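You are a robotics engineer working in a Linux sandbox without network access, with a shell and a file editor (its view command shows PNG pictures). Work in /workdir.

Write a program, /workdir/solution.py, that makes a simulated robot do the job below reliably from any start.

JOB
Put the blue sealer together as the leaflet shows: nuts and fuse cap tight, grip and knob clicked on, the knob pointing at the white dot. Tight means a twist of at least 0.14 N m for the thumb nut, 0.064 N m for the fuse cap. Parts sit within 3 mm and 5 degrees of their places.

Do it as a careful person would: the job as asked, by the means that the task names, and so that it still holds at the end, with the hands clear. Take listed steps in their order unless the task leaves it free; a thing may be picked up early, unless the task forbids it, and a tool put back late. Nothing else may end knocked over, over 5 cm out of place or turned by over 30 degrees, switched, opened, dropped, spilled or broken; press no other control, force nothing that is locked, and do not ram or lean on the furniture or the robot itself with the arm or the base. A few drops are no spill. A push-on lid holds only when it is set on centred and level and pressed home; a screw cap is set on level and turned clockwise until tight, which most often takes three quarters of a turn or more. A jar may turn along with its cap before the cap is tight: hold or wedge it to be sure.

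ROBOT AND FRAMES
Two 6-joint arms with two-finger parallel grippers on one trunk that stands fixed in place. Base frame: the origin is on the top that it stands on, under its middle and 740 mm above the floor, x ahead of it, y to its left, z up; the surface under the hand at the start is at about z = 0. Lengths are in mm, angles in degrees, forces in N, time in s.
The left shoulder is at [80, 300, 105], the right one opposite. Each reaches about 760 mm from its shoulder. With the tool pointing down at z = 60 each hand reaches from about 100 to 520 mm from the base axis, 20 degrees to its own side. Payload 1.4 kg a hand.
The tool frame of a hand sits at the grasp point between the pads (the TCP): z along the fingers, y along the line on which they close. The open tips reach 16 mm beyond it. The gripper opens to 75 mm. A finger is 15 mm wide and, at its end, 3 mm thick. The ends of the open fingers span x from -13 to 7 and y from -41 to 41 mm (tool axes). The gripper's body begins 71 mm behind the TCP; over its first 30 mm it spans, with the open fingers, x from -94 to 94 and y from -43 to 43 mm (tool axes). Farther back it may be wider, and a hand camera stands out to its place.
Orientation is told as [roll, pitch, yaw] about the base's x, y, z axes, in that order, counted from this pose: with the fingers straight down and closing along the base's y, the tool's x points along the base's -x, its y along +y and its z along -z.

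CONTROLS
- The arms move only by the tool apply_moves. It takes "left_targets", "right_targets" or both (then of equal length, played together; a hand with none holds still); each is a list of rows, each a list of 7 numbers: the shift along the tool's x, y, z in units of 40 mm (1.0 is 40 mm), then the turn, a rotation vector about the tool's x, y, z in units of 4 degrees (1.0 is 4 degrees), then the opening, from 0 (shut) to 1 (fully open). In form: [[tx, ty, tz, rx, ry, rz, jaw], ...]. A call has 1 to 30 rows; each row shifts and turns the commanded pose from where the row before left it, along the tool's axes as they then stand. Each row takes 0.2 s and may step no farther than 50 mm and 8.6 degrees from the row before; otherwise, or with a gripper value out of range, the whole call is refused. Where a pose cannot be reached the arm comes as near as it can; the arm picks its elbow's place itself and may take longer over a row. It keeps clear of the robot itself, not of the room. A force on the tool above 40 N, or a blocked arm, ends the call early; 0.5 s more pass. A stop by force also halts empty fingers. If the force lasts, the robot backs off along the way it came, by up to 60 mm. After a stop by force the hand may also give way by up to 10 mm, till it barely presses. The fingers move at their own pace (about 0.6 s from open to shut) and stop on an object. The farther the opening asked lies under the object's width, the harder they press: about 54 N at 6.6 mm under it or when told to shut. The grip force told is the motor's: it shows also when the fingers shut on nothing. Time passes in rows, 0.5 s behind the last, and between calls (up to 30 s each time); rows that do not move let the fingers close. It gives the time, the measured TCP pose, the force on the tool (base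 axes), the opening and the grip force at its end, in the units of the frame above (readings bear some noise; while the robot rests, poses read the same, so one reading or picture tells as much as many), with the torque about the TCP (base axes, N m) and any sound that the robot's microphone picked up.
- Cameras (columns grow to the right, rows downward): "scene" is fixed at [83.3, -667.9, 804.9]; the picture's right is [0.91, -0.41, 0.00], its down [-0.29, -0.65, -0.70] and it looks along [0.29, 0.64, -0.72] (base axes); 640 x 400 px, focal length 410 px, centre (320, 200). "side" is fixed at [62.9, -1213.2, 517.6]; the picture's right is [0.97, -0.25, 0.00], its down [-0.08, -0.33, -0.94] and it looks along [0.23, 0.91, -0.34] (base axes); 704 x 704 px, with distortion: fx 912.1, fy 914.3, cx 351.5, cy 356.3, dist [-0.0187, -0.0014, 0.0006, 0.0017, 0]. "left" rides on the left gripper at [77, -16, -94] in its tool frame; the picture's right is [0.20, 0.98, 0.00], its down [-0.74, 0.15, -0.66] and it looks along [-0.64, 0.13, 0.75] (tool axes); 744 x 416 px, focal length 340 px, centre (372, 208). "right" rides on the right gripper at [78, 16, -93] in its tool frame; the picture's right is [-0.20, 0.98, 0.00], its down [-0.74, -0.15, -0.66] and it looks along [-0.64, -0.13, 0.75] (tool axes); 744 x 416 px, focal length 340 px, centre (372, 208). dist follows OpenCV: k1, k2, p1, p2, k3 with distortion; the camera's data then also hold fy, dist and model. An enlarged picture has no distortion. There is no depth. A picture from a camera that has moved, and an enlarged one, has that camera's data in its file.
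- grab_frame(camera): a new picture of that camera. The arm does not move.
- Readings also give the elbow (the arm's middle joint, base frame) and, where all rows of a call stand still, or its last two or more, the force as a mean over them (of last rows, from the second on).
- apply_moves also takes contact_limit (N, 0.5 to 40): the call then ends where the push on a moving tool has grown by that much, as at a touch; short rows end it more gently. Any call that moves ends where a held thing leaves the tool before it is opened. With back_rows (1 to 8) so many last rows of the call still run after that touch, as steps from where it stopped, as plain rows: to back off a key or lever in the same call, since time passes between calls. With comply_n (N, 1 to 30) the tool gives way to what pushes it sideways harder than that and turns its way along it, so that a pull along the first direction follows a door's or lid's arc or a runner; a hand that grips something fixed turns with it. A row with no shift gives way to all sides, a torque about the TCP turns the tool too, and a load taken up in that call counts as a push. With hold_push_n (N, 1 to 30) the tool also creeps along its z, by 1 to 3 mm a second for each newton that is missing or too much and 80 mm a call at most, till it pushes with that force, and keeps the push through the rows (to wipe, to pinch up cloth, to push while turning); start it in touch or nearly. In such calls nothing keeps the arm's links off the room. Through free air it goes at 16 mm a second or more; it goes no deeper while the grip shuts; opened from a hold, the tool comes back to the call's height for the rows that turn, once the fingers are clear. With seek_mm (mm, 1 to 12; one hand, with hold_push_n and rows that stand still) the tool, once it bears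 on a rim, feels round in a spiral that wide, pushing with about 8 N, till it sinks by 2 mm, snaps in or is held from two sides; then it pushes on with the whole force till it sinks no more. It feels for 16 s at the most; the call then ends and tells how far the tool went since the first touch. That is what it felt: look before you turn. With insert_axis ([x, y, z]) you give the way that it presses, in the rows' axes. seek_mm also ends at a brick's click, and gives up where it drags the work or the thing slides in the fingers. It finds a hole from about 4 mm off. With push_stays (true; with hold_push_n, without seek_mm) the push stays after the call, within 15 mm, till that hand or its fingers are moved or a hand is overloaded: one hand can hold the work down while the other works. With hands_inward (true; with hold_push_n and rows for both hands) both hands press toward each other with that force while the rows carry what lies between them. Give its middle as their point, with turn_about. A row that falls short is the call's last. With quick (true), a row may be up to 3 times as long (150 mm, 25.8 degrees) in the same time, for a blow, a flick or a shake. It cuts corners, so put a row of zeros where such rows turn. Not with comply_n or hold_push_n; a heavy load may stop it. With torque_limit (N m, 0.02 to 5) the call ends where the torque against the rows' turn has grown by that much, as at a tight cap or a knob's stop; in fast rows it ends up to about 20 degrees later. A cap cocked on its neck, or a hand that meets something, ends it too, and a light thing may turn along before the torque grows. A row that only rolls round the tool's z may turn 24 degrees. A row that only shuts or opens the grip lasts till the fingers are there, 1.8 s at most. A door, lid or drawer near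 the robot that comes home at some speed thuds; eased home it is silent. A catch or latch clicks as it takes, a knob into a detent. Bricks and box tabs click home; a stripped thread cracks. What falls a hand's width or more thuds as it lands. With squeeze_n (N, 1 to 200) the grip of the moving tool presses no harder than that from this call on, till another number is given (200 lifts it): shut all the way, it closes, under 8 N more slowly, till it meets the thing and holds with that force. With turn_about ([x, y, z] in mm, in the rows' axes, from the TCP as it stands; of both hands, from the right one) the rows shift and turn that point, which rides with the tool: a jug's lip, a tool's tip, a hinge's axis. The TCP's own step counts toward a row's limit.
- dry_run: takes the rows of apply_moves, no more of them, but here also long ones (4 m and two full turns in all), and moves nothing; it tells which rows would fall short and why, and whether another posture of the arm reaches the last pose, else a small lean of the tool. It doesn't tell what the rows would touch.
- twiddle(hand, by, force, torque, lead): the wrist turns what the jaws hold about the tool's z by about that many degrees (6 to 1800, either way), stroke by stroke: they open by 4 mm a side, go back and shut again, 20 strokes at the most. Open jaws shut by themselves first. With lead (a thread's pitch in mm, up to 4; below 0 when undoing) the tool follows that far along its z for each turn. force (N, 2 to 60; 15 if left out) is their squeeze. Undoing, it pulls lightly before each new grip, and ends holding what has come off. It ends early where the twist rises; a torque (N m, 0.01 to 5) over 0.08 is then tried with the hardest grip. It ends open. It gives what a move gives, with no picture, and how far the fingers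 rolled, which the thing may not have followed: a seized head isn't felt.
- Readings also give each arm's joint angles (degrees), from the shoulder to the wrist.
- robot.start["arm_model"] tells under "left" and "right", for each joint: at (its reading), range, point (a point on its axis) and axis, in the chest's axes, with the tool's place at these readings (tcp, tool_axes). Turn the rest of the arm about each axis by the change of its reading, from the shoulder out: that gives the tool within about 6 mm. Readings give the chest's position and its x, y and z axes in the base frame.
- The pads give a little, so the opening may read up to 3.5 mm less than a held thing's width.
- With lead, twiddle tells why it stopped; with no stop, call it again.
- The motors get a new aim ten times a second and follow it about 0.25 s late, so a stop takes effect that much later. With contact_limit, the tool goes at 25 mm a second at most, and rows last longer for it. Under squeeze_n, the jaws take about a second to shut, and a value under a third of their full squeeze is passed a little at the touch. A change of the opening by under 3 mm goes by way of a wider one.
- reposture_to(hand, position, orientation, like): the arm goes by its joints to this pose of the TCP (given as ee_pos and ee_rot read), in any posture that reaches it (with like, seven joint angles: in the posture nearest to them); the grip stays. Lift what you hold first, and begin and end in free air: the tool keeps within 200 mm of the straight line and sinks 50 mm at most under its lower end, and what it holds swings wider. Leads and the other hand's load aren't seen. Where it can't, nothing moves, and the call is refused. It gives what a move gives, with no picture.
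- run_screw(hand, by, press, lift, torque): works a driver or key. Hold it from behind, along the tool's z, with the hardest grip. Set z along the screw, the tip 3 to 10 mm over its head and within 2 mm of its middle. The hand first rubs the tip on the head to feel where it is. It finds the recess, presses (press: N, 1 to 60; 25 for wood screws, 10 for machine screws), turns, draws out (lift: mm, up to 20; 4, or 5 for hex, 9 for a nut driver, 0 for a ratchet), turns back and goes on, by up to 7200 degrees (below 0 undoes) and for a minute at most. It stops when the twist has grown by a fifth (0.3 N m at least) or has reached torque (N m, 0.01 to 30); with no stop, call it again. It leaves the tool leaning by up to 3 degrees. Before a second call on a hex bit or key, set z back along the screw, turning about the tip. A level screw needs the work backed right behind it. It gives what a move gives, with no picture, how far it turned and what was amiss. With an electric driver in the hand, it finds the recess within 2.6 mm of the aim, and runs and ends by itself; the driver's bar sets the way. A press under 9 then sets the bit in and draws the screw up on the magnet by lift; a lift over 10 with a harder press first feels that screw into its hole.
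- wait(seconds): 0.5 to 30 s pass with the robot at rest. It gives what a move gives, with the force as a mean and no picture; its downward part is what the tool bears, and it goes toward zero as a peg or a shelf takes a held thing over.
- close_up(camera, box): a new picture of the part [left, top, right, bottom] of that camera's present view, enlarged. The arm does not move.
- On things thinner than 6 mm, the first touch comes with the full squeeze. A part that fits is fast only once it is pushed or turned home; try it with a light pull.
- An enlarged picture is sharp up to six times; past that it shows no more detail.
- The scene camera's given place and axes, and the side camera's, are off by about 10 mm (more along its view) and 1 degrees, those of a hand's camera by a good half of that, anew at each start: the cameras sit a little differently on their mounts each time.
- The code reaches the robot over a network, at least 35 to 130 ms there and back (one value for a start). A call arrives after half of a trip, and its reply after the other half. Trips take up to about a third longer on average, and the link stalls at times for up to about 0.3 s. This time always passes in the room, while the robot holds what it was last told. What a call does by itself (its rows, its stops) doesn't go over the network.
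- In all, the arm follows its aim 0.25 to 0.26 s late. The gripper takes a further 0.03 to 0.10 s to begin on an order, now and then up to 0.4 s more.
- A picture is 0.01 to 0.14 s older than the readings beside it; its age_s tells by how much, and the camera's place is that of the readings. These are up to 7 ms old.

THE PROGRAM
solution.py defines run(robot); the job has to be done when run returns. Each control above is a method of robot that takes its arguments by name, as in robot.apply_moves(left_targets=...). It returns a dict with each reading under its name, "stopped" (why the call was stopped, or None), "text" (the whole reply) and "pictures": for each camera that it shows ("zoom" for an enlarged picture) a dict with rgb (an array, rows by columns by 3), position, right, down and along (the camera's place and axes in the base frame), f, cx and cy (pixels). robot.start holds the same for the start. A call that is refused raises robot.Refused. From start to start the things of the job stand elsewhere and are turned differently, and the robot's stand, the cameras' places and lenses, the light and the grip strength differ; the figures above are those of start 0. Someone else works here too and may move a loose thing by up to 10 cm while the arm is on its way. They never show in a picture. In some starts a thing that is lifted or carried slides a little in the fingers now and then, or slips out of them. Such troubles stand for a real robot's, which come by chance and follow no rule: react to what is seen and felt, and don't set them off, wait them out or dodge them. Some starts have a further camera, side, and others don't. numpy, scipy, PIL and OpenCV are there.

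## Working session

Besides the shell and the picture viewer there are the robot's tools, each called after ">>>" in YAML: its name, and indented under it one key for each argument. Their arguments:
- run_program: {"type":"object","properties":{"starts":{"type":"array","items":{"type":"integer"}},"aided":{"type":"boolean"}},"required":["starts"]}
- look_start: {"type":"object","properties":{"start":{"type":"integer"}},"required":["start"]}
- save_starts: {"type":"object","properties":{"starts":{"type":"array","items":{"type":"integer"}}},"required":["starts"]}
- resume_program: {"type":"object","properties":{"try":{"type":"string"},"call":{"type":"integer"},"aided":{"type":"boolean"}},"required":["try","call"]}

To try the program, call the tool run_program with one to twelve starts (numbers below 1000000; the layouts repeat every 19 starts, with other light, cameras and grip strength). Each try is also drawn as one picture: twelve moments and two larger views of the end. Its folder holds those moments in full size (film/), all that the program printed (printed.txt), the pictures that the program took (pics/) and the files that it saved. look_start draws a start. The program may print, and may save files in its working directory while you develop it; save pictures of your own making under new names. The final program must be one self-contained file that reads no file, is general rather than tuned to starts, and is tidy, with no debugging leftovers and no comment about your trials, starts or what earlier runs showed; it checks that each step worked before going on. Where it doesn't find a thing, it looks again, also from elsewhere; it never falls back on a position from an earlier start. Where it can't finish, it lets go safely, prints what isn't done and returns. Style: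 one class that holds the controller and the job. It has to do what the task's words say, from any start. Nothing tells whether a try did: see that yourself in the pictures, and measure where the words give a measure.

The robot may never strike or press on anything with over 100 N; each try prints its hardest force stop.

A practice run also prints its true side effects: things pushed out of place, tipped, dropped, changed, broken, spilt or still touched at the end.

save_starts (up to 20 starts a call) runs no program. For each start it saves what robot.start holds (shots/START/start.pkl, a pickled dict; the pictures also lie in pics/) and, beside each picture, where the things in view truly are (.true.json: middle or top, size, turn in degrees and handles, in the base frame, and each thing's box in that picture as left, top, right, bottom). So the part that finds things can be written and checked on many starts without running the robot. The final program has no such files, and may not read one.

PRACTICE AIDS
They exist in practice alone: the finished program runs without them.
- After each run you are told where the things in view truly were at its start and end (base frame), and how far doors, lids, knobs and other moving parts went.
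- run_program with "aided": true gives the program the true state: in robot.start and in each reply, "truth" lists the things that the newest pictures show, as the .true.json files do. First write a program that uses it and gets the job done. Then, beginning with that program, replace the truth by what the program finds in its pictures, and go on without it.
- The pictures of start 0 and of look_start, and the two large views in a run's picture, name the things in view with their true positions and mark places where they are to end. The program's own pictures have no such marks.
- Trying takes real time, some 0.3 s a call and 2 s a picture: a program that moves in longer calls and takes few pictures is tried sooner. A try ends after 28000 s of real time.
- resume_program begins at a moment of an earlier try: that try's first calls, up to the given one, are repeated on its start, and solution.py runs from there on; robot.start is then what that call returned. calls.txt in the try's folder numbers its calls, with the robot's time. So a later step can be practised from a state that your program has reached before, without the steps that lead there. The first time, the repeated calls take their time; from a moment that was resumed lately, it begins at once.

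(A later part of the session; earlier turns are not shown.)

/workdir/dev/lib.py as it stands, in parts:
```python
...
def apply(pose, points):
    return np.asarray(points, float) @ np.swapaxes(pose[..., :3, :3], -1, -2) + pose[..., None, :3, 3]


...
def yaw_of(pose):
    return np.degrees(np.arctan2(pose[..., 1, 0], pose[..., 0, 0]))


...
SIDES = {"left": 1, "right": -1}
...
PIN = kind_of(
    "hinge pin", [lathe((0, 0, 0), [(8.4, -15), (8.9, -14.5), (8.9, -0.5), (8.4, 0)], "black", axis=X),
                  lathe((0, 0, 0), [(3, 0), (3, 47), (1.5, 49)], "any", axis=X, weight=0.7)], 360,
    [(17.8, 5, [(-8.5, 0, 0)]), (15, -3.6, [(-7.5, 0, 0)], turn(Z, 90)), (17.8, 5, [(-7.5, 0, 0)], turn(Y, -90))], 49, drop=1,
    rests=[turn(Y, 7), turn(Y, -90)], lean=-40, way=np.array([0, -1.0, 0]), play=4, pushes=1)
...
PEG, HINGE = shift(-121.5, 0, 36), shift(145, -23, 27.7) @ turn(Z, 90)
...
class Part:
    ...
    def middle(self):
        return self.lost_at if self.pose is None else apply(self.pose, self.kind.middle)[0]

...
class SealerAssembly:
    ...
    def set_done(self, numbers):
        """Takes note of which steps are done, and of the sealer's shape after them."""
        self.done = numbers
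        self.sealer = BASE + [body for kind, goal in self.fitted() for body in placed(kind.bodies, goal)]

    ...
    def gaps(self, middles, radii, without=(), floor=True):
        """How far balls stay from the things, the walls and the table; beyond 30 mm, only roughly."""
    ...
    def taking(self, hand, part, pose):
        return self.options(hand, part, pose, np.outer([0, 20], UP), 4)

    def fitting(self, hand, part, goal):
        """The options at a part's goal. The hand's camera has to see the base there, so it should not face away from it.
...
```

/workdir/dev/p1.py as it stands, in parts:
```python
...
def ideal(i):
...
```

```bash
cd /workdir/dev; export OMP_NUM_THREADS=1; cat x9.py; sed -n 1,200p fake.py | cut -c1-200 | head -120; cat > a_.py <<'E'
from p1 import *
s=ideal(16);del s.parts[:13];s.set_done(list(range(13)));p=s.parts[0];print(p.middle(),yaw_of(p.pose),s.gaps(apply(p.pose,PIN.balls[:,:3]),0,[p],False))
for h in SIDES: print(h,s.taking(h,p,p.pose)[0].min(),s.fitting(h,p,HINGE)[0].min())
E
python a_.py
```

```text
import os
def experiment(s):
    cached(s)
    pass
    steps(s, eval(os.environ.get('STEPS','range(15)')), 3, 1e8)
    s.persist(s.clear_away, 2)
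"""kinematic stand-in for smoke tests: python fake.py START  (runs /workdir/solution.py)"""
import sys,pickle,runpy,os,numpy as np,cv2
from scipy.spatial import ConvexHull
sys.path.insert(0,'/workdir/dev')
from lib import *
from p1 import ideal
from u import start,read_joints
COL={'tan':(190,150,100),'grey':(150,150,150),'blue':(30,80,160),'unblue':(90,90,90),'brass':(170,120,30),'red':(170,50,30),'black':(18,18,18),'white':(235,235,230),'any':(190,190,195),None:(30,30,30)
def faces(b):
    if not hasattr(b,'F'):
        c=b.middle+(b.corners-b.middle)*(b.half/np.maximum(b.half-b.soft,1e-3));H=ConvexHull(c);b.F=(c,H.equations)
    return b.F
DROPS=os.environ.get('DROPS','').split(',')
class Fake:
    class Refused(Exception): pass
    def __init__(s,i):
        s.w=ideal(i);s.start=dict(start(i));s.q={h:read_joints(s.start,h) for h in SIDES};s.aim={h:read_tool(s.start,h) for h in SIDES}
        s.jaw=dict.fromkeys(SIDES,75.);s.held=dict.fromkeys(SIDES);s.t=0;s.rng=np.random.default_rng(i);s.mount=dict(s.w.mount)
    def tool(s,h): return tool_at(ROOTS[h],s.q[h])
    def reply(s,**k):
        r=dict(time=s.t,stopped=None,text='',pictures={})
        for h in SIDES:
            T=s.tool(h);r[h+'_ee_pos']=place_of(T).tolist();r[h+'_ee_rot']=Rotation.from_matrix((T@DOWN)[:3,:3]).as_euler('xyz',degrees=True).tolist()
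            r[h+'_joint angles']=[0]*7;r[h+'_grip_width']=s.jaw[h];r[h+'_grasp_force']=0;r[h+'_wrist_force']=[0,0,0];r[h+'_torque']=[0,0,0]
        return {**r,**k}
    def settle(s,p,tumble=False):
        for k,g in STEPS:
            if k is p.kind and not tumble:
                G=s.w.base@g@k.turns;d=step_between(G,p.pose);j=np.argmin(length(d[:,3:]))
                if length(np.cross(place_of(inverse(s.w.base)@p.pose)-place_of(g),k.way))<4 and length(d[j,:3])<30:
                    p.pose=G[j]
                    if k is FUSE and 0 or k.twist and not getattr(p,'screwed',0): p.pose=s.w.base@shift(z=k.drop)@inverse(s.w.base)@p.pose
                    return
        R=p.kind.rests;r=R[s.rng.integers(len(R))] if tumble else max(R,key=lambda r:r[2,:3]@p.pose[2,:3])
        M=p.pose@inverse(r);p.pose=shift(*p.pose[:2,3])@turn(Z,yaw_of(M))@r
        if tumble: p.pose=shift(*s.rng.normal(size=2)*20)@p.pose;print('FAKE drop',p.kind.name,r[2,:3].round(1),place_of(p.pose).round())
    def apply_moves(s,left_targets=None,right_targets=None,**k):
        for h,rows in (('left',left_targets),('right',right_targets)):
            for r in rows or []:
                st=np.array(r[:6])*[40,40,40,4,4,4]
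                if len(rows)>30 or length(st[:3])>50*(1+2*('quick' in k)) or length(st[3:])>8.6*(1+2*('quick' in k)) or not 0<=r[6]<=1: raise s.Refused('row')
                s.aim[h]=s.aim[h]@nudge(st);low=apply(s.aim[h],grid((-4.7,3.8),(-s.jaw[h]/2-1,s.jaw[h]/2+1),[TIP]))[:,2].min()
                c=joints_for(ROOTS[h],shift(z=max(0,-low))@s.aim[h]);s.t+=.2
                if np.isfinite(c).all(): s.q[h]=np.clip(s.q[h],c-FRICTION,c+FRICTION) if low>0 else c
                T=s.tool(h);j=r[6]*75
                if s.held[h]: s.held[h][0].pose=T@s.held[h][1]
                if s.held[h] and j>s.held[h][2]:
                    if not (s.held[OTHER[h]] and s.held[OTHER[h]][0] is s.held[h][0]): s.settle(s.held[h][0])
                    s.held[h]=None
                if s.held[h] and T[2,3]>70 and s.held[h][0].kind.name in DROPS and s.w.gaps(place_of(T)[None]*[1,1,0],0,s.w.parts,False)[0]>50:
                    DROPS.remove(s.held[h][0].kind.name);s.settle(s.held[h][0],True);s.held[h]=None
                if not s.held[h]:
                    s.jaw[h]=j
                    for p in s.w.parts:
                        L=inverse(p.pose)@T;l=apply(L,[[0,0,14]])[0];G=p.kind.turns[:,None]@p.kind.squared
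                        if not ((l>p.kind.low-4).all() and (l<p.kind.high+4).all()) or j>5: continue
                        d=np.linalg.norm((G-L)[...,:3,:]*[20,20,20,1],axis=(2,3));a,b=np.unravel_index(d.argmin(),d.shape);w=p.kind.widths[b]
                        if w<=s.prev(h):
                            I=between_pads(inverse(T)@p.pose,G[a,b]);s.held[h]=(p,I,w);s.jaw[h]=w-1;p.pose=T@I
                setattr(s,'p'+h,s.jaw[h])
        s.t+=.5;r=s.reply();h='left' if left_targets else 'right'
        if 'torque_limit' in k:
            s.nt=getattr(s,'nt',0)+1
            if s.held[h]: s.held[h][0].screwed=1
            if s.nt%2==0: r['stopped']='the torque grew';s.aim[h]=s.tool(h)
        if s.held[h]:
            p=s.held[h][0];r[h+'_torque']=[0,0,.4]
            if any(kk is p.kind and length(place_of(s.w.base@g)-place_of(p.pose))<2 for kk,g in STEPS): r['heard']='snap'
        return r
    def prev(s,h): return getattr(s,'p'+h,75)
    def reposture_to(s,hand,position,orientation,like):
        s.aim[hand]=read_tool({hand+'_ee_pos':position,hand+'_ee_rot':orientation},hand);return s.reply()
    def wait(s,seconds): return s.reply()
    def grab_frame(s,camera): return s.reply(pictures={camera:s.render(camera,(0,0,744,416))})
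    def close_up(s,camera,box): return s.reply(pictures={'zoom':s.render(camera,box)})
    def render(s,h,box):
        p=s.start['pictures'][h];z=744/(box[2]-box[0]);f=p['f']*z;cx,cy=(p['cx']-box[0])*z,(p['cy']-box[1])*z
        cam=s.tool(h)@s.mount[h];im=np.full((416,744,3),110,np.float32);zb=np.full((416,744),1e9,np.float32)
        things=[(BASE,s.w.base),(hand_bodies(s.jaw[h]),s.tool(h))]+[(b[:1] if b is LEAFLET else b,q) for b,q in s.w.fixtures]+[(q.kind.bodies,q.pose) for q in s.w.parts]+[(WALL,shift(0,s.w.limits[1,1]
        for bodies,pose in things:
            L=inverse(cam)@pose;B=inverse(L)
            for b in bodies:
                c,eq=faces(b);P=apply(L,c)
                if P[:,2].max()<5: continue
                uv=P[:,:2]/P[:,2:].clip(1)*f+[cx-.5,cy-.5];lo=np.floor(uv.min(0)).clip(0,[744,416]).astype(int);hi=np.ceil(uv.max(0)+1).clip(0,[744,416]).astype(int)
                if (hi<=lo).any(): continue
                v,u=np.mgrid[lo[1]:hi[1],lo[0]:hi[0]];R=np.float32(np.stack([(u-cx+.5)/f,(v-cy+.5)/f,u*0+1],-1)@B[:3,:3].T);E=np.unique(eq.round(5),axis=0)
                ent=np.zeros(u.shape,np.float32);lea=ent+1e8;sh=ent+1
                for e in E:
                    sl=R@np.float32(e[:3]);cut=np.float32(-(e[:3]@B[:3,3]+e[3]))/np.where(abs(sl)<1e-9,np.float32(1e-9),sl);m=(sl<0)&(cut>ent)
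                    ent=np.where(m,cut,ent);sh=np.where(m,np.float32(.7+.3*(pose[:3,:3]@e[:3])@[.3,.2,.93]),sh);lea=np.where(sl>0,np.minimum(lea,cut),lea)
                Z_=zb[lo[1]:hi[1],lo[0]:hi[0]];m=(ent<lea)&(ent<Z_+.1)&(ent>0);Z_[m]=ent[m]
                col=COL[b.tint if b.half.min()>.1 or b.tint!='any' else bodies[0].tint] if not(b.tint=='any' and b.half.min()<.1 and b.half.max()<5) else (40,40,40)
                im[lo[1]:hi[1],lo[0]:hi[0]][m]=sh[m][:,None]*col
        return dict(rgb=cv2.GaussianBlur(im,(0,0),.7).astype(np.uint8),f=f,cx=cx,cy=cy,position=cam[:3,3],right=cam[:3,0],down=cam[:3,1],along=cam[:3,2])
WALL=[box((0,900),(0,5),(0,300),'black')]
if __name__=='__main__':
    F=Fake(int(sys.argv[1]));os.makedirs('/tmp/fake'+sys.argv[1],exist_ok=True);os.chdir('/tmp/fake'+sys.argv[1]);M=runpy.run_path('/workdir/solution.py');G=M['run'].__globals__
    def cached(s):
        for hand in SIDES: s.park(hand) if s.play(hand,[shift(z=25)@s.aim[hand]]) is None else 0
        s.number=int(sys.argv[1]);s.base,s.limits=F.w.base,F.w.limits;s.fixtures=[(G['LEAFLET'] if b is LEAFLET else G['BOARD'],p) for b,p in F.w.fixtures];s.first_mount=dict(s.mount)
        for p,q in zip(s.parts,F.w.parts): p.pose=q.pose
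        s.first_places=[(p.kind,p.middle()) for p in s.parts];s.sweep(s.survey_views,s.work_area(),2)
    if len(sys.argv)<3: G['cached']=cached
    M['run'](F)
[219.18 652.11   6.7 ] -99.00000000000001 [29.61 32.75 35.89 39.03 42.18 45.32 48.46]
left 2.7556137595872263 2.6799490389717198
right inf 4.173210142446433
```

```bash
cd /workdir/dev; ls; wc -l ../src/*.py; cat mk.sh; cat x10.py; cat x11.py
```

```text
__pycache__
a.py
a_.py
acq.py
al.py
al2.py
al3.py
armerr.py
armerr2.py
armerr7.pkl
base5.pkl
base7.pkl
be.pkl
be.py
build.py
c1.py
c2.py
c3.py
c4.py
cache
cal.pkl
cal_base.py
cal_base2.py
cal_base3.py
cal_base4.py
cal_finger.py
cal_parts.py
calib.py
cams5.pkl
d1.py
d2.py
drops.py
ds.py
e1.py
e25.py
ed.py
f1.py
f2.py
fake.py
fr.py
g.py
harness.py
j1.py
k1.py
k2.py
k3.py
k4.py
kin.py
lf.py
lib.py
lk.py
lv.py
mi.py
mk.sh
mkcache.py
mkload.py
mkround.py
mkseq.py
mkset.py
models.py
n.py
o.py
o2.py
p1.py
p2.py
p3.py
p4.py
pp.py
q.py
r.py
rebuild.py
rob.py
room.pkl
sb.py
seq.pkl
set.pkl
sh.py
sight.pkl
sq.py
src_020
src_021
src_022
src_023
src_024
st1.py
st2.py
st3.py
sv.py
t.py
t1.py
t2.py
t3.py
t4.py
t5.py
top.py
tr.py
tri.py
tri2.py
u.py
util.py
v.py
vis.py
vw.py
w.py
wl.py
x1.py
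x10.py
x11.py
x2.py
x3.py
x4.py
x5.py
x6.py
x7.py
x8.py
x9.py
   181 ../src/a_geometry.py
   351 ../src/b_vision.py
   282 ../src/c_models.py
   537 ../src/d_job.py
   262 ../src/e_find.py
   143 ../src/f_plan.py
   339 ../src/g_handle.py
   351 ../src/h_fit.py
  2446 total
cd /workdir/dev; cat harness.py "$@" > /tmp/x.py; python build.py /tmp/x.py; python -m py_compile /workdir/solution.py
DROPS = {8: {0: 't', 1: 't', 2: 'b', 4: 'b'}, 12: {2: 't', 3: 't', 4: 't', 5: 't', 6: 'b'}, 13: {9: 't', 10: 't', 11: 't', 12: 't'},
         15: {9: 'b', 10: 'b', 11: 'b', 12: 'b'}, 17: {0: 'b', 1: 'b', 2: 't', 13: 't'}, 10: {2: 't', 10: 't', 11: 't', 13: 'b', 14: 't'}}
def experiment(s):
    cached(s)
    if s.number in DROPS:
        plan = dict(DROPS[s.number]); dropping(s, plan); screw = s.screw
        s.screw = lambda part, goal: (_ for _ in ()).throw(StopIteration)
        install = s.install
        def f(kind, goal):
            try: install(kind, goal)
            except StopIteration:
                part = min((p for p in s.parts if p.kind is kind and p.pose is not None), key=lambda p: length(p.middle() - place_of(s.base @ goal)))
                s.parts.remove(part)
        s.install = f
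        which = set(plan) | ({4, 12} if 13 in plan or 12 in plan else set())
        steps(s, sorted(which), 3, 230)
    else:
        steps(s, [4, 9, 10, 11, 12, 13, 14] if s.number >= 0 else [4, 5, 6, 7, 12, 13, 14], 3)
def experiment(s):
    install = s.install
    def f(kind, goal):
        t = s.reply['time']
        install(kind, goal); s.note('done', kind.name, True); s.times.append(f"{kind.name.split()[-1]}{s.reply['time'] - t:.0f}")
    s.install, s.times = f, []
    look = s.look
    def g(*a, **k):
        if s.reply['time'] > 3600: raise Enough
        return look(*a, **k)
    s.look = g
    try: s.assemble()
    except Enough: print('ENOUGH')
    print(*s.times)
```

```bash
cd /workdir/dev; export OMP_NUM_THREADS=1; sh mk.sh drops.py x9.py; (timeout 560 python fake.py 7 x > /tmp/f7.txt 2>&1 &) ; DROPS='thumb nut,fuse cap,fuse,timer knob,palm grip' timeout 550 python fake.py 3 > /tmp/f3.txt 2>&1; tail -30 /tmp/f7.txt; tail -40 /tmp/f3.txt
```

```text
Traceback (most recent call last):
  File "/workdir/solution.py", line 2494, in run
    try: experiment(s)
         ~~~~~~~~~~^^^
  File "/workdir/solution.py", line 2544, in experiment
    cached(s)
    ~~~~~~^^^
  File "/workdir/solution.py", line 2504, in cached
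    s.number = -1; s.calibrate(); s.survey(); return
                   ~~~~~~~~~~~^^
  File "/workdir/solution.py", line 1311, in calibrate
    raise Setback("the base was not found")
<run_path>.Setback: the base was not found
sim 91 cpu 50 real 50 {'apply_moves': 2, 'reposture_to': 0, 'grab_frame': 4, 'close_up': 0} calls 61
== insulating bar True 62 7
== heating element True 95 8
FAKE drop thumb nut [-0.9  0.   0.5] [261.  55.   6.]
Setback: the thumb nut slipped out of the left hand
== thumb nut True 206 56
== thumb nut True 274 9
Setback: the strip cover does not sit in the fingers as it should
Setback: the strip cover does not sit in the fingers as it should
Setback: the strip cover does not sit in the fingers as it should
== strip cover False 404 44
== clamp strip True 451 8
== clamp strip True 487 12
== thumb nut True 561 12
== thumb nut True 625 16
== fuse True 656 6
FAKE drop timer knob [0. 0. 1.] [334.  15.   0.]
Setback: the timer knob slipped out of the left hand
Setback: the timer knob was not caught
Setback: the timer knob can't be reached
== timer knob False 1055 242
FAKE drop fuse cap [0. 0. 1.] [183.  28.  -0.]
Setback: the fuse cap slipped out of the left hand
== fuse cap True 1227 61
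== pressure arm True 1289 51
```

```bash
cd /workdir/src; cat d_job.py
```

```text
# ---------------------------------------------------------------- the job

FULL_OPENING = 75.0
ROW_MM, ROW_DEGREES = 42.0, 7.5
SAFE_HEIGHT = 65.0  # above whatever may lie unseen on the table
PARKED = np.array([0, -40, 18, -14, 0, 0.0])
FRICTION = np.array([0.25, 0.52, 0.46, 0.37, 0.35, 0.34])  # how far each joint trails its command
MOST_SAG = np.array([2.5, 4, 6, 2.5, 2, 2])
MOST_BIAS = np.array([4, 4, 4, 1.5, 1.5, 1.5])
RUN_UP = np.array([0.75, 0.9, 0.9, -0.9, -0.8, 0.8])  # the way from just above a posture into it


class Setback(Exception):
    """A step did not work out and has to be tried anew."""


@dataclass(eq=False)
class Part:
    """A part that is not yet in its place: where it lies, or how it is held, or where it was lost."""
    kind: SimpleNamespace
    pose: np.ndarray = None
    in_hand: np.ndarray = None
    grasp: int = None
    lost_at: np.ndarray = None
    score: float = 1.0
    fallen: bool = False
    clicked: bool = False
    pushes: int = 0
    insertions: int = 0
    false_finds: int = 0
    suspect: bool = False

    def middle(self):
        return self.lost_at if self.pose is None else apply(self.pose, self.kind.middle)[0]

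    def lose(self, fallen=True):
        self.lost_at, self.pose, self.in_hand, self.fallen = self.middle(), None, None, self.fallen or fallen

    def caught_at(self, opening):
        return opening > max(self.kind.widths[self.grasp] - 4.5, 1)


@dataclass(eq=False)
class Find:
    """What looks like a part in the pictures: how much so, what speaks against it, and whether a close look has checked it."""
    kind: SimpleNamespace
    pose: np.ndarray
    place: np.ndarray
    score: float
    doubt: float
    fallen: bool
    checked: bool

    def promise(self):
        return self.score - self.doubt + 0.2 * (not self.checked)

    def settles(self, other):
        return self.checked and self.kind is other.kind and self.fallen == other.fallen and length(self.place - other.place) < 10


class SealerAssembly:
    """Drives both arms through the assembly."""

    def __init__(self, robot):
        self.robot, self.reply = robot, robot.start
        self.random = np.random.default_rng(1)
        self.read = {hand: read_tool(self.reply, hand) for hand in SIDES}
        self.aim, self.aimless = dict(self.read), set(SIDES)
        self.jaw = dict.fromkeys(SIDES, FULL_OPENING)
        self.roots, self.offsets = dict(ROOTS), {hand: np.zeros(6) for hand in SIDES}
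        self.sag, self.arrivals = {hand: np.zeros(6) for hand in SIDES}, dict.fromkeys(SIDES, 0)
        self.told_mount = {hand: inverse(self.read[hand]) @ read_camera(robot.start["pictures"][hand]) for hand in SIDES}
        self.mount = dict(self.told_mount)
        self.grey = {hand: np.median(hue_of(LOGS[robot.start["pictures"][hand]["rgb"]]), (0, 1)) for hand in SIDES}
        self.load = dict.fromkeys(SIDES)
        self.base, self.base_lost, self.sealer, self.fixtures = None, False, list(BASE), []
        self.parts, self.done = [Part(kind) for kind, _ in STEPS], []
        self.first_mount, self.survey_views, self.first_places, self.setbacks = None, [], [], 0
        self.mistakes, self.refused = [], {hand: [] for hand in SIDES}
        self.limits = np.array([(-200, -390, 90), (570, 390, 800)], float)

    def note(self, *words):
        pass

    # -------- state

    def joints(self, hand):
        """The true joint angles, worked out from the tool's pose, which is told more finely than they are."""
        return joints_for(ROOTS[hand], self.read[hand]) + self.offsets[hand]

    def tool(self, hand):
        return tool_at(self.roots[hand], self.joints(hand))

    def opening(self, hand):
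        return self.reply[hand + "_grip_width"]

    def call(self, control, **arguments):
        try:
            reply = getattr(self.robot, control)(**arguments)
        except self.robot.Refused as refusal:
            raise Setback(f"{control} was refused: {refusal}") from refusal
        if "left_ee_pos" in reply:
            self.reply, self.read = reply, {hand: read_tool(reply, hand) for hand in SIDES}
        for part in self.parts[:1]:
            part.clicked |= part.kind.clicks and "snap" in str(reply.get("heard"))
        return reply

    def check_loads(self):
        """Takes note of a load that has slipped out of the fingers."""
        for hand, part in self.load.items():
            if part is not None and not part.caught_at(self.opening(hand)):
                part.pose, self.load[hand] = self.tool(hand) @ part.in_hand, None
                part.lose()
                raise Setback(f"the {part.kind.name} slipped out of the {hand} hand")

    def fitted(self):
        return [STEPS[number] for number in self.done]

    def set_done(self, numbers):
        """Takes note of which steps are done, and of the sealer's shape after them."""
        self.done = numbers
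        self.sealer = BASE + [body for kind, goal in self.fitted() for body in placed(kind.bodies, goal)]

    # -------- what is in the way

    def things(self, without=()):
        """The bodies and pose of everything that stands in the room."""
        loose = [(part.kind.bodies, part.pose) for part in self.parts if part.pose is not None and part not in without]
        bench = [] if self.base is None else [(self.sealer, self.base), (NEXT_PLACE, shift(470, self.base[1, 3] - 440) @ LEANING)]
        return [(STAND, SAME)] + self.fixtures + loose + bench

    def gaps(self, middles, radii, without=(), floor=True):
        """How far balls stay from the things, the walls and the table; beyond 30 mm, only roughly."""
        gaps = np.minimum(middles - self.limits[0], self.limits[1] - middles)[..., :2 + floor].min(-1) - radii
        radii = np.broadcast_to(radii, gaps.shape)
        for bodies, pose in self.things(without):
            corners = corners_of(bodies)
            near = length(middles - apply(pose, corners.mean(0))) - radii < length(corners - corners.mean(0)).max() + 30
            gaps[near] = np.minimum(gaps[near], distance_to(bodies, apply(inverse(pose), middles[near])) - radii[near])
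        return gaps

    def clearance(self, hand, joints, opening, load=(), without=(), other=None, aloof=0):
        """How far the arm, in each of the given postures, stays from everything. The robot itself keeps it well
        away from its trunk and shoulders, and it is to stay `aloof` from the other arm."""
        joints, rival = np.atleast_2d(joints), OTHER[hand]
        middles, radii = arm_balls(hand, self.roots[hand], joints, opening, load)
        upper_arm, wrist, body = len(LINK_BALLS[1]), sum(map(len, LINK_BALLS.values())), len(radii) - len(load)
        gaps = self.gaps(middles[:, upper_arm:], radii[upper_arm:], without).min(1)
        gaps = np.minimum(gaps, self.limits[1, Y] - middles[:, upper_arm - 1:upper_arm + 1, Y].max(1) - radii[upper_arm - 1] - 22)
        gaps = np.minimum(gaps, (distance_to(STAND, middles[:, upper_arm:body]) - radii[upper_arm:body]).min(1) - 26)
        for i in range(upper_arm + 4):
            gaps = np.minimum(gaps, (length(middles[:, wrist:] - middles[:, i:i + 1]) - radii[wrist:] - radii[i]).min(1) - 18 * (i < upper_arm))
        others = arm_balls(rival, self.roots[rival], self.joints(rival) if other is None else other, self.opening(rival),
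                           () if self.load[rival] in without else self.load_balls(rival))
        return np.minimum(gaps, apart(middles, radii, *others) - aloof)

    def height(self, hand, joints, load=()):
        """How far above the table a hand and its load stay."""
        middles, radii = arm_balls(hand, self.roots[hand], joints, self.jaw[hand], load)
        return (middles[..., Z] - radii).min(-1)

    def leeway(self, hand, joints):
        """How many degrees a posture keeps from the ends of the joints' travel, or from having the wrist over the shoulder."""
        read = joints - self.offsets[hand]
        shoulder, elbow, wrist = np.moveaxis(np.radians(read[..., 1:4].cumsum(-1)), -1, 0)
        out = 20 + 264 * np.sin(shoulder) + 245 * np.cos(elbow) + 60 * np.sin(elbow) - 74 * np.sin(wrist)
        return np.min([np.minimum(read - LOWEST, HIGHEST - read).min(-1), joints[..., 2] - LOWEST[2], (out - 45) / 5], 0)

    def load_balls(self, hand):
        part = self.load[hand]
        return () if part is None else np.c_[apply(part.in_hand, part.kind.balls[:, :3]), part.kind.balls[:, 3]]

    # -------- moving

    def play(self, hand, poses, **options):
        """Commands the tool through poses (as the robot reads them), in rows as long as may be."""
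        path, stretch = [self.aim[hand]], 3 if options.get("quick") else 1
        for pose in poses:
            step = step_between(path[-1], pose)
            count = int(max(length(step[:3]) / (ROW_MM + 6), length(step[3:]) / (ROW_DEGREES + 0.8)) / stretch) + 1
            path += list(path[-1] @ nudge(np.outer(np.arange(1, count + 1) / count, step)))
        for first in range(0, len(path) - 1, 30):
            some = np.array(path[first:first + 31])
            rows = np.c_[step_between(some[:-1], some[1:]) / [40, 40, 40, 4, 4, 4], np.full(len(some) - 1, self.jaw[hand] / FULL_OPENING)]
            reply = self.call("apply_moves", **{hand + "_targets": rows.tolist()}, **options)
            short = any("out of reach" in key for key in reply)
            self.aim[hand] = some[-1]
            if reply["stopped"] or short:
                self.aim[hand] = self.read[hand]
                self.aimless.add(hand)
            self.check_loads()
            if short and length(step_between(self.aim[hand], path[-1])) > 15:
                self.refused[hand] += [self.joints(hand), joints_for(ROOTS[hand], path[-1]) + self.offsets[hand]]
                return "out of reach"
            if reply["stopped"] and "left the tool" in reply["stopped"] and self.load[hand] is None:
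                return self.play(hand, path[-1:], **options)
            if reply["stopped"]:
                return reply["stopped"]
        return None

    def route(self, hand, goal):
        """Postures that lead to the goal, on a low arch or by way of another, as clear of things as its ends allow."""
        start, load, root = self.joints(hand), self.load_balls(hand), self.roots[hand]
        opening = max(self.opening(hand), self.jaw[hand])
        ends = self.clearance(hand, np.array([start, goal]), opening, load)
        margin = np.minimum(ends[0] - 2 + np.arange(33), ends[1] - 2 + np.arange(33)[::-1])
        leeway = np.linspace(*self.leeway(hand, np.array([start, goal])), 33).clip(None, 3) - 0.5
        arch = shift(z=np.outer([0, 15, 30, 50, 75, 110], np.interp(np.arange(33), [0, 6, 26, 32], [0, 1, 1, 0])))
        arches = joints_for(root, arch @ tool_at(root, np.linspace(start, goal, 33)))
        wildness = np.linspace(0, 1, 300)[:, None] ** 0.75
        vias = (start + goal) / 2 + wildness * (self.random.normal(size=(300, 6)) * [30, 45, 45, 40, 30, 30] - [0, 25, 5, -10, 0, 0])
        vias = vias.clip(LOWEST + 8, HIGHEST - 8)
        floor = np.linspace(*self.height(hand, np.array([start, goal]), load), 33).clip(None, SAFE_HEIGHT) - 3

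        def paths(needed):
            yield from arches[(abs(np.diff(arches, axis=1)).max((1, 2)) < 20) & (self.random.random(6) > self.setbacks / 10)]
            for via in vias[self.clearance(hand, vias, opening, load) >= needed[16]]:
                yield np.vstack([np.linspace(start, via, 17)[:-1], np.linspace(via, goal, 17)])

        for needed in (np.minimum(margin, 15), np.minimum(margin, 6)):
            for path in paths(needed):
                if (self.leeway(hand, path) >= leeway).all() and (self.height(hand, path, load) >= floor).all() and all(
                        (self.clearance(hand, path[some], opening, load) >= needed[some]).all() for some in (np.s_[4::4], np.s_[1:])):
                    return path
        return self.detour(hand, np.array([start, goal]), opening, load)

    def detour(self, hand, ends, opening, load):
        """A way into or out of a narrow place, from trees of postures that grow from both its ends till they meet."""
        def room(path):
            return np.c_[self.clearance(hand, path, opening, load), self.leeway(hand, path), self.height(hand, path, load)]

        least, trees = room(ends) - [2, 0.5, 3], [[end[None]] for end in ends]
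        for count in range(300):
            target = (ends[count % 2] + PARKED) / 2 + self.random.normal(size=6) * 25
            for tree in (trees[count % 2], trees[1 - count % 2]):
                path = min(tree, key=lambda path: length(path[-1] - target))
                leg = np.linspace(path[-1], target, int(abs(target - path[-1]).max() / 2) + 2)[1:]
                needed = (least + abs(leg[:, None] - ends).max(2, keepdims=True) * [0.3, 0.1, 1]).min(1).clip(None, [8, 2.5, SAFE_HEIGHT - 3])
                tree.append(np.vstack([path, leg[:np.append((room(leg) >= needed).all(1), False).argmin()]]))
                target = tree[-1][-1]
            if np.array_equal(trees[0][-1][-1], trees[1][-1][-1]):
                return np.vstack([trees[0][-1], trees[1][-1][-2::-1]])
        raise Setback("there is no free way")

    def take_aim(self, hand):
        """Aims an arm anew at where it is: after a stop, its commanded pose is known only roughly."""
        position, orientation, like = (self.reply[hand + key] for key in ("_ee_pos", "_ee_rot", "_joint angles"))
        aim = read_tool(self.reply, hand)
        with suppress(Setback):
            if not self.call("reposture_to", hand=hand, position=position, orientation=orientation, like=like)["stopped"]:
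                self.aim[hand] = aim
                self.aimless.remove(hand)

    def go(self, hand, goal):
        """Moves through free air to a posture."""
        if hand in self.aimless:
            self.take_aim(hand)
        path = self.route(hand, goal)
        fine = np.vstack([np.linspace(a, b, 6)[1:] for a, b in zip(path, path[1:])])
        poses = tool_at(ROOTS[hand], fine - self.offsets[hand])
        steps = step_between(poses[:-1], poses[1:])
        effort = np.cumsum(np.maximum(length(steps[:, :3]) / ROW_MM, length(steps[:, 3:]) / ROW_DEGREES))
        marks = np.searchsorted(effort, np.linspace(0, effort[-1], int(effort[-1]) + 2)[1:-1])
        stopped = self.play(hand, [*poses[marks + 1], poses[-1]])
        self.sag[hand], self.arrivals[hand] = np.zeros(6), 0
        if stopped:
            raise Setback(f"the {hand} arm was stopped: {stopped}")

    def posture(self, hand, tool):
        """The posture for a pose of the tool, which is leaned outward if it has to be to get there."""
        x, y, _ = place_of(inverse(self.roots[hand]) @ tool)
        radial = shift(*place_of(tool)) @ turn(Z, np.degrees(np.arctan2(y, x)))
        joints = joints_for(self.roots[hand], radial @ turn(Y, -np.arange(0, 40, 0.5)) @ inverse(radial) @ tool)
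        within = self.leeway(hand, joints) > 1.5
        if not within.any():
            raise Setback("a pose is out of reach")
< truncated lines 278-300 >
...ep[:3]), length(step[3:])) / pace) + 1
            path += list(path[-1] @ nudge(np.outer(np.arange(1, count + 1) / count, step)))
        self.steer(hand, [self.posture(hand, tool) for tool in path[1:]])

    def learn_sag(self, hand, posture, share):
        """Puts a share of what the arm falls short of a posture down to sag, unless it is held up. Tells whether it is free."""
        free = length(self.reply[hand + "_wrist_force"]) < 5.5
        self.sag[hand] = (self.sag[hand] + free * share * (posture - self.joints(hand))).clip(-MOST_SAG, MOST_SAG)
        return free

    def arrive(self, hand, tool, within, points=((0, 0, 0),)):
        """Brings the tool to a pose near by, so that some points of it come within a distance of their places.
        The joints stick and have backlash, so they always come up to their angles from the same side."""
        goal = self.posture(hand, tool)
        places = apply(tool_at(self.roots[hand], goal), points)
        for attempt in range(6):
            self.steer(hand, goal - np.outer([1, 1, 2 / 3, 1 / 3, 0], RUN_UP))
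            self.arrivals[hand] += 1
            free = self.learn_sag(hand, goal, 1 / min(self.arrivals[hand], 3))
            miss = length((apply(self.tool(hand), points) - places) * [1, 1, 0.5]).max()
            self.note("arrive", attempt, miss, self.sag[hand].copy())
            if miss < within * (1 + attempt / 8) or not free:
                break

    def grip(self, hand, opening, **options):
        """Opens or shuts the fingers. Where they can't open that far, they are not left to wedge themselves."""
        self.jaw[hand] = min(opening, FULL_OPENING)
        self.play(hand, [self.aim[hand]], **options)
        if self.opening(hand) < self.jaw[hand] - 5:
            self.jaw[hand] = self.opening(hand) - 3
            self.play(hand, [self.aim[hand]])

    # -------- looking

    def blockers(self, hand, tool, opening):
        """What may block the sight of a hand's camera: its own fingers first, then the arms."""
        other = links(self.roots[OTHER[hand]], self.joints(OTHER[hand]))
        own = links(self.roots[hand], joints_for(self.roots[hand], tool))
        return ([(hand_bodies(opening), tool, 1.0), (LINK_BODIES[1], own[1], 0), (hand_bodies(self.opening(OTHER[hand])), other[6], 2.0)]
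                + [(bodies, other[link], 0) for link, bodies in LINK_BODIES.items()])

    def look(self, hand, at=None):
        """A new picture from a hand's camera, enlarged round the given points."""
        if at is None:
            picture = self.call("grab_frame", camera=hand)["pictures"][hand]
        else:
            whole = make_view(self.robot.start["pictures"][hand], self.tool(hand) @ self.mount[hand])
            pixels = project(whole, at).clip(0, whole.size)
            half = whole.size / 2 * np.clip((np.ptp(pixels, axis=0) / whole.size).max(), 0.25, 1)
            middle = ((pixels.min(0) + pixels.max(0)) / 2).clip(half, whole.size - half)
            picture = self.call("close_up", camera=hand, box=[round(x) for x in (*middle - half, *middle + half)])["pictures"]["zoom"]
        self.read[hand] = read_camera(picture) @ inverse(self.told_mount[hand])
        tool = self.tool(hand)
        view = make_view(picture, tool @ self.mount[hand], self.blockers(hand, tool, self.opening(hand)), self.grey[hand])
        view.hand, view.read = hand, self.joints(hand) - self.offsets[hand]
        return view

    def park(self, hand):
        if abs(self.joints(hand) - PARKED).max() > 8:
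            self.go(hand, PARKED)

    def nearest(self, place):
        return min(SIDES, key=lambda hand: abs(length(place - place_of(self.roots[hand])) - 280))

    def vantage(self, hand, points, distance, worth=None, unlike=(), crossing=()):
        """A posture from which a hand's camera sees the points well, from above or `crossing` some directions,
        and how well it sees each. Postures far from those in `unlike` are preferred."""
        across = len(crossing) > 0
        count = 5000 if across else 2500
        worth = np.ones(len(points)) if worth is None else worth
        lens = make_view(self.robot.start["pictures"][hand], self.mount[hand], [(hand_bodies(self.jaw[hand]), SAME, 4.0)])
        pixels = grid(np.arange(4, lens.size[0], 8), np.arange(4, lens.size[1], 8))
        rays = np.c_[(pixels - lens.centre) / lens.focal, np.ones(len(pixels))]
        free = np.pad(in_sight(lens, apply(lens.camera, 400 * rays)).reshape(lens.size // 8), 1)
        aims = points[self.random.choice(len(points), count, p=worth / worth.sum())]
        azimuth = np.degrees(np.arctan2(aims[:, 1] - 300 * SIDES[hand], aims[:, 0] - 60))
        pitch, lean, roll, right, down, far = self.random.uniform(
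            (-60, -45 - 20 * across, -112, -0.5, -0.5, distance[0]), (15, 45 + 20 * across, 112, 0.5, -0.1, distance[1]), (count, 6)).T
        tools = turn(Z, azimuth) @ turn(Y, pitch) @ turn(X, lean) @ turn(Z, roll) @ DOWN
        sights = unit(np.c_[right, down, np.ones(count)]) * far[:, None]
        tools = shift(*(aims - apply(tools @ lens.camera, sights[:, None])[:, 0]).T) @ tools
        joints = joints_for(self.roots[hand], tools)
        reached = (self.leeway(hand, joints) > 7) & (tools[:, Z, 3] > SAFE_HEIGHT + 25)
        joints, cameras = joints[reached], tools[reached] @ lens.camera
        local = apply(inverse(cameras), points)
        u, v = np.moveaxis(((local[..., :2] / local[..., 2:].clip(1) * lens.focal + lens.centre) // 8 + 1).clip(0, np.array(free.shape) - 1).astype(int), -1, 0)
        steep = (cameras[:, None, 2, 3] - points[:, 2]) / length(local)
        angle = (steep - 0.4) / 0.4
        if across:
            angle = (1 - (unit(place_of(cameras)[:, None] - points) @ np.transpose(crossing)) ** 2).prod(-1)
            angle *= np.interp(steep, [0.15, 0.35, 0.6, 0.9], [0, 1, 1, 0.5])
        quality = free[u, v] * angle.clip(0, 1) * (np.mean(distance) / length(local)).clip(0, 1) ** (2 - across)
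        liking = 1 - abs(joints - self.joints(hand)).max(1) / 900
        if len(unlike):
            liking = np.min([length((joints - other) * [1, 1, 1, 1, 1, 0.5]).clip(0, 70) for other in unlike], 0)
        ranked = np.argsort(-(quality @ worth) * liking)[:700]
        ranked = ranked[self.clearance(hand, joints[ranked], self.jaw[hand], self.load_balls(hand), aloof=30) > 18][:80 if across else 10]
        if not len(ranked):
            raise Setback("there is no place to look from")
        arms = self.blockers(hand, self.tool(hand), self.jaw[hand])[2:] + [(*thing, 0) for thing in self.things(self.parts)]
        for i in ranked:
            lens.camera = cameras[i]
            lens.blockers = arms + [(LINK_BODIES[1], links(self.roots[hand], joints[i])[1], 0)]
            quality[i] *= in_sight(lens, points + UP)
        best = max(ranked, key=lambda i: quality[i] @ worth * liking[i])
        return joints[best], quality[best]

    # -------- calibration

    def calibrate_mount(self, hand):
        """Finds where a hand's camera sits from the way it sees the fingers."""
        fingers = hand_bodies(self.opening(hand))
        tips = [(x, y, z) for x, z in ((0, 28), (0, -25)) for y in (-52, 52)]
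        views = [self.look(hand), self.look(hand, apply(self.tool(hand), tips))]
        for view in views:
            view.camera, view.blockers = self.mount[hand], []
        shifts = grid(*[np.arange(-18, 18.1, 1.5)] * 3, [0], [0], [0])
        tool, score = fit(views, fingers, SAME, (6, 6, 6, 0.35, 0.35, 0.35), 10, search(views[:1], fingers, SAME, shifts, 2.5)[0])
        if score < 0.4:
            raise Setback("the fingers were not made out")
        self.mount[hand] = inverse(tool) @ self.mount[hand]

    def locate_base(self, view):
        """The base's pose in a picture, wherever it stands, or None."""
        slack = (40, 40, 40, 6, 6, 6)

        def merit(pose):
            return likeness(view, self.sealer, pose) * (abs(pose[2, 3] - BASE_HEIGHT) < 45 and pose[2, 2] > 0.98)

        if self.base is not None:
            pose = fit([view], self.sealer, self.base, slack, 8)[0]
            if merit(pose) > 0.5:
                return pose
        blueness = LOGS[cv2.blur(view.rgb, (7, 7))] @ TINTS["blue"]
        blue = cv2.morphologyEx(np.uint8(blueness - np.median(blueness) > 0.5), cv2.MORPH_CLOSE, np.ones((11, 11)))
        thickness = cv2.distanceTransform(blue, cv2.DIST_L2, 3)
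        middle = on_level(view, np.array(np.unravel_index(thickness.argmax(), thickness.shape)[::-1]), 35)
        pixel = view.focal / length(middle - place_of(view.camera))
        guesses = shift(*middle[:2], BASE_HEIGHT) @ turn(Z, np.arange(0, 360, 7.5)) @ shift(-15, 30)
        coarse = [search([view], BASE[:2], guess, steps_round(guess, view, spaced(64, 8), spaced(30, 30), along=spaced(104, 8)), 5 * pixel, 60)
                  for guess in guesses]
        found = []
        for guess, _ in sorted(coarse, key=lambda result: -result[1])[:6]:
            for bodies, size in ((BASE[:2], 4), (self.sealer, 3), (self.sealer, 1.5)):
                steps = steps_round(guess, view, spaced(2 * size, size), spaced(6 * size, 3 * size), spaced(size, size), spaced(size, size / 2))
                guess = search([view], bodies, guess, steps, 0.8 * size * pixel)[0]
            found.append(fit([view], self.sealer, guess, slack, 10)[0])
        pose = max(found, key=merit)
        self.note("base", merit(pose))
        return pose if merit(pose) > 0.45 else None

    def calibrate_arms(self, poses, sightings, views):
        """Finds the errors of the arms, and the poses of things on the table, that explain the sightings best.
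        A sighting is a view, the number of a thing, some points of it and the pose in which the camera saw it."""
        spread = np.r_[1, 1, 1, 3, 2, 3, 0.5, 0.3, 0.5, 0.35, 0.35, 0.35, 15, 6, 4, 0.7, 0.7, 0.01]
        hands, reads, things, marks, seen = map(np.array, zip(*[
            (view.hand, view.read, thing, mark, apply(pose, mark)[0]) for view, thing, points, pose in sightings for mark in points]))
        first = {hand: joints_for(ROOTS[hand], read_tool(self.robot.start, hand)) for hand in SIDES}

        def adopt(values):
            for hand, (offsets, mount, root) in zip(SIDES, (values[:36].reshape(2, 18) * spread).reshape(2, 3, 6)):
                self.offsets[hand], self.mount[hand] = offsets, nudge(mount) @ self.first_mount[hand]
                self.roots[hand] = ROOTS[hand] @ nudge(root)
            x, y, yaw = values[36:].reshape(-1, 3).T * 50
            return shift(*(place_of(poses) + np.c_[x, y, 0 * x]).T) @ turn(Z, yaw) @ shift(*-place_of(poses).T) @ poses

        def misfit(values):
            points, misfits = apply(adopt(values)[things], marks[:, None]), [values]
            for hand in SIDES:
                mine = hands == hand
                tools = tool_at(self.roots[hand], np.vstack([first[hand], reads[mine]]) + self.offsets[hand])
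                expected = apply(inverse(tools[1:] @ self.mount[hand]), points[mine])[:, 0]
                misfits += [(place_of(tools[0]) - self.robot.start[hand + "_ee_pos"]) / 4,
                            ((unit(expected) - unit(seen[mine])) * length(seen[mine])[:, None]).ravel()]
            return np.concatenate(misfits)

        solution = least_squares(misfit, np.zeros(36 + 3 * len(poses)), loss="soft_l1", f_scale=2, max_nfev=25)
        poses = adopt(solution.x)
        self.note("misfit", len(sightings), np.sqrt(np.mean(solution.fun[len(solution.x):] ** 2)), np.median(abs(solution.fun[len(solution.x):])))
        for view in views:
            tool = tool_at(self.roots[view.hand], view.read + self.offsets[view.hand])
            view.camera, view.blockers[0] = tool @ self.mount[view.hand], (hand_bodies(FULL_OPENING), tool, 1.5)
        return poses

    def calibrate(self):
        """Finds the base and looks at it from several postures of each arm."""
        for hand in SIDES:
            self.play(hand, [shift(z=25) @ self.aim[hand]])
            self.park(hand)
            self.calibrate_mount(hand)
        self.first_mount, sightings, views = dict(self.mount), [], self.survey_views
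        table = grid(np.arange(250, 500, 40), np.arange(-300, 420, 40), [BASE_HEIGHT])
        unseen = np.ones(len(table))
        for hand in SIDES:
            tried = []
            while sum(view.hand == hand for view, *_ in sightings) < 4:
                if len(tried) > 12:
                    raise Setback("the base was not found")
                if self.base is None:
                    joints, quality = self.vantage(hand, table, (300, 450), unseen)
                    unseen *= 1 - 0.7 * quality
                else:
                    joints, _ = self.vantage(hand, apply(self.base, BASE_TOP), (180, 400), unlike=tried)
                tried.append(joints)
                self.go(hand, joints)
                views.append(self.look(hand))
                pose = self.locate_base(views[-1])
                if pose is not None:
                    sightings.append((views[-1], 0, marks_of(BASE), inverse(views[-1].camera) @ pose))
                    self.base, = self.calibrate_arms(levelled(pose, BASE_HEIGHT)[None], sightings, views)
            self.park(hand)

    def relocate_base(self):
        """Looks for the base anew, for it may have been moved."""
        hand = self.nearest(place_of(self.base))
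        self.park(OTHER[hand])
        self.go(hand, self.vantage(hand, apply(self.base, BASE_TOP), (280, 420))[0])
        pose = self.locate_base(self.look(hand))
        if pose is None:
            raise Setback("the base was not found")
        self.base, self.base_lost = levelled(pose, BASE_HEIGHT), False

    def recalibrate(self, views):
        """Calibrates the arms anew, with all things that have been found as landmarks."""
        parts = [part for part in self.parts if part.pose is not None and part.kind.name not in (PIN.name, FUSE.name)]
        things = [(BASE, self.base), *self.fixtures, *((part.kind.bodies, part.pose) for part in parts)]
        sightings = []
        for number, ((bodies, pose), part) in enumerate(zip(things, [None] * (len(things) - len(parts)) + parts)):
            slack = (10, 10, 10, 2, 2, 2) if part is None else (5, 5, 1, 0.3, 0.3, 2)
            for view in best_views(self.screened(views, [part], bodies), bodies, pose, 16 if part is None else 5):
                guess = search([view], bodies, pose, steps_round(pose, view, spaced(9, 1.5)), 1.3)[0]
                guess = fit([view], bodies, guess, slack, 5)[0]
                if likeness(view, bodies, guess) > 0.5:
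                    sightings.append((view, number, marks_of(bodies), inverse(view.camera) @ guess))
        self.base, *poses = self.calibrate_arms(np.array([pose for _, pose in things]), sightings, views)
        self.fixtures = [(bodies, poses.pop(0)) for bodies, _ in self.fixtures]
        for part in parts:
            part.pose = poses.pop(0)
```

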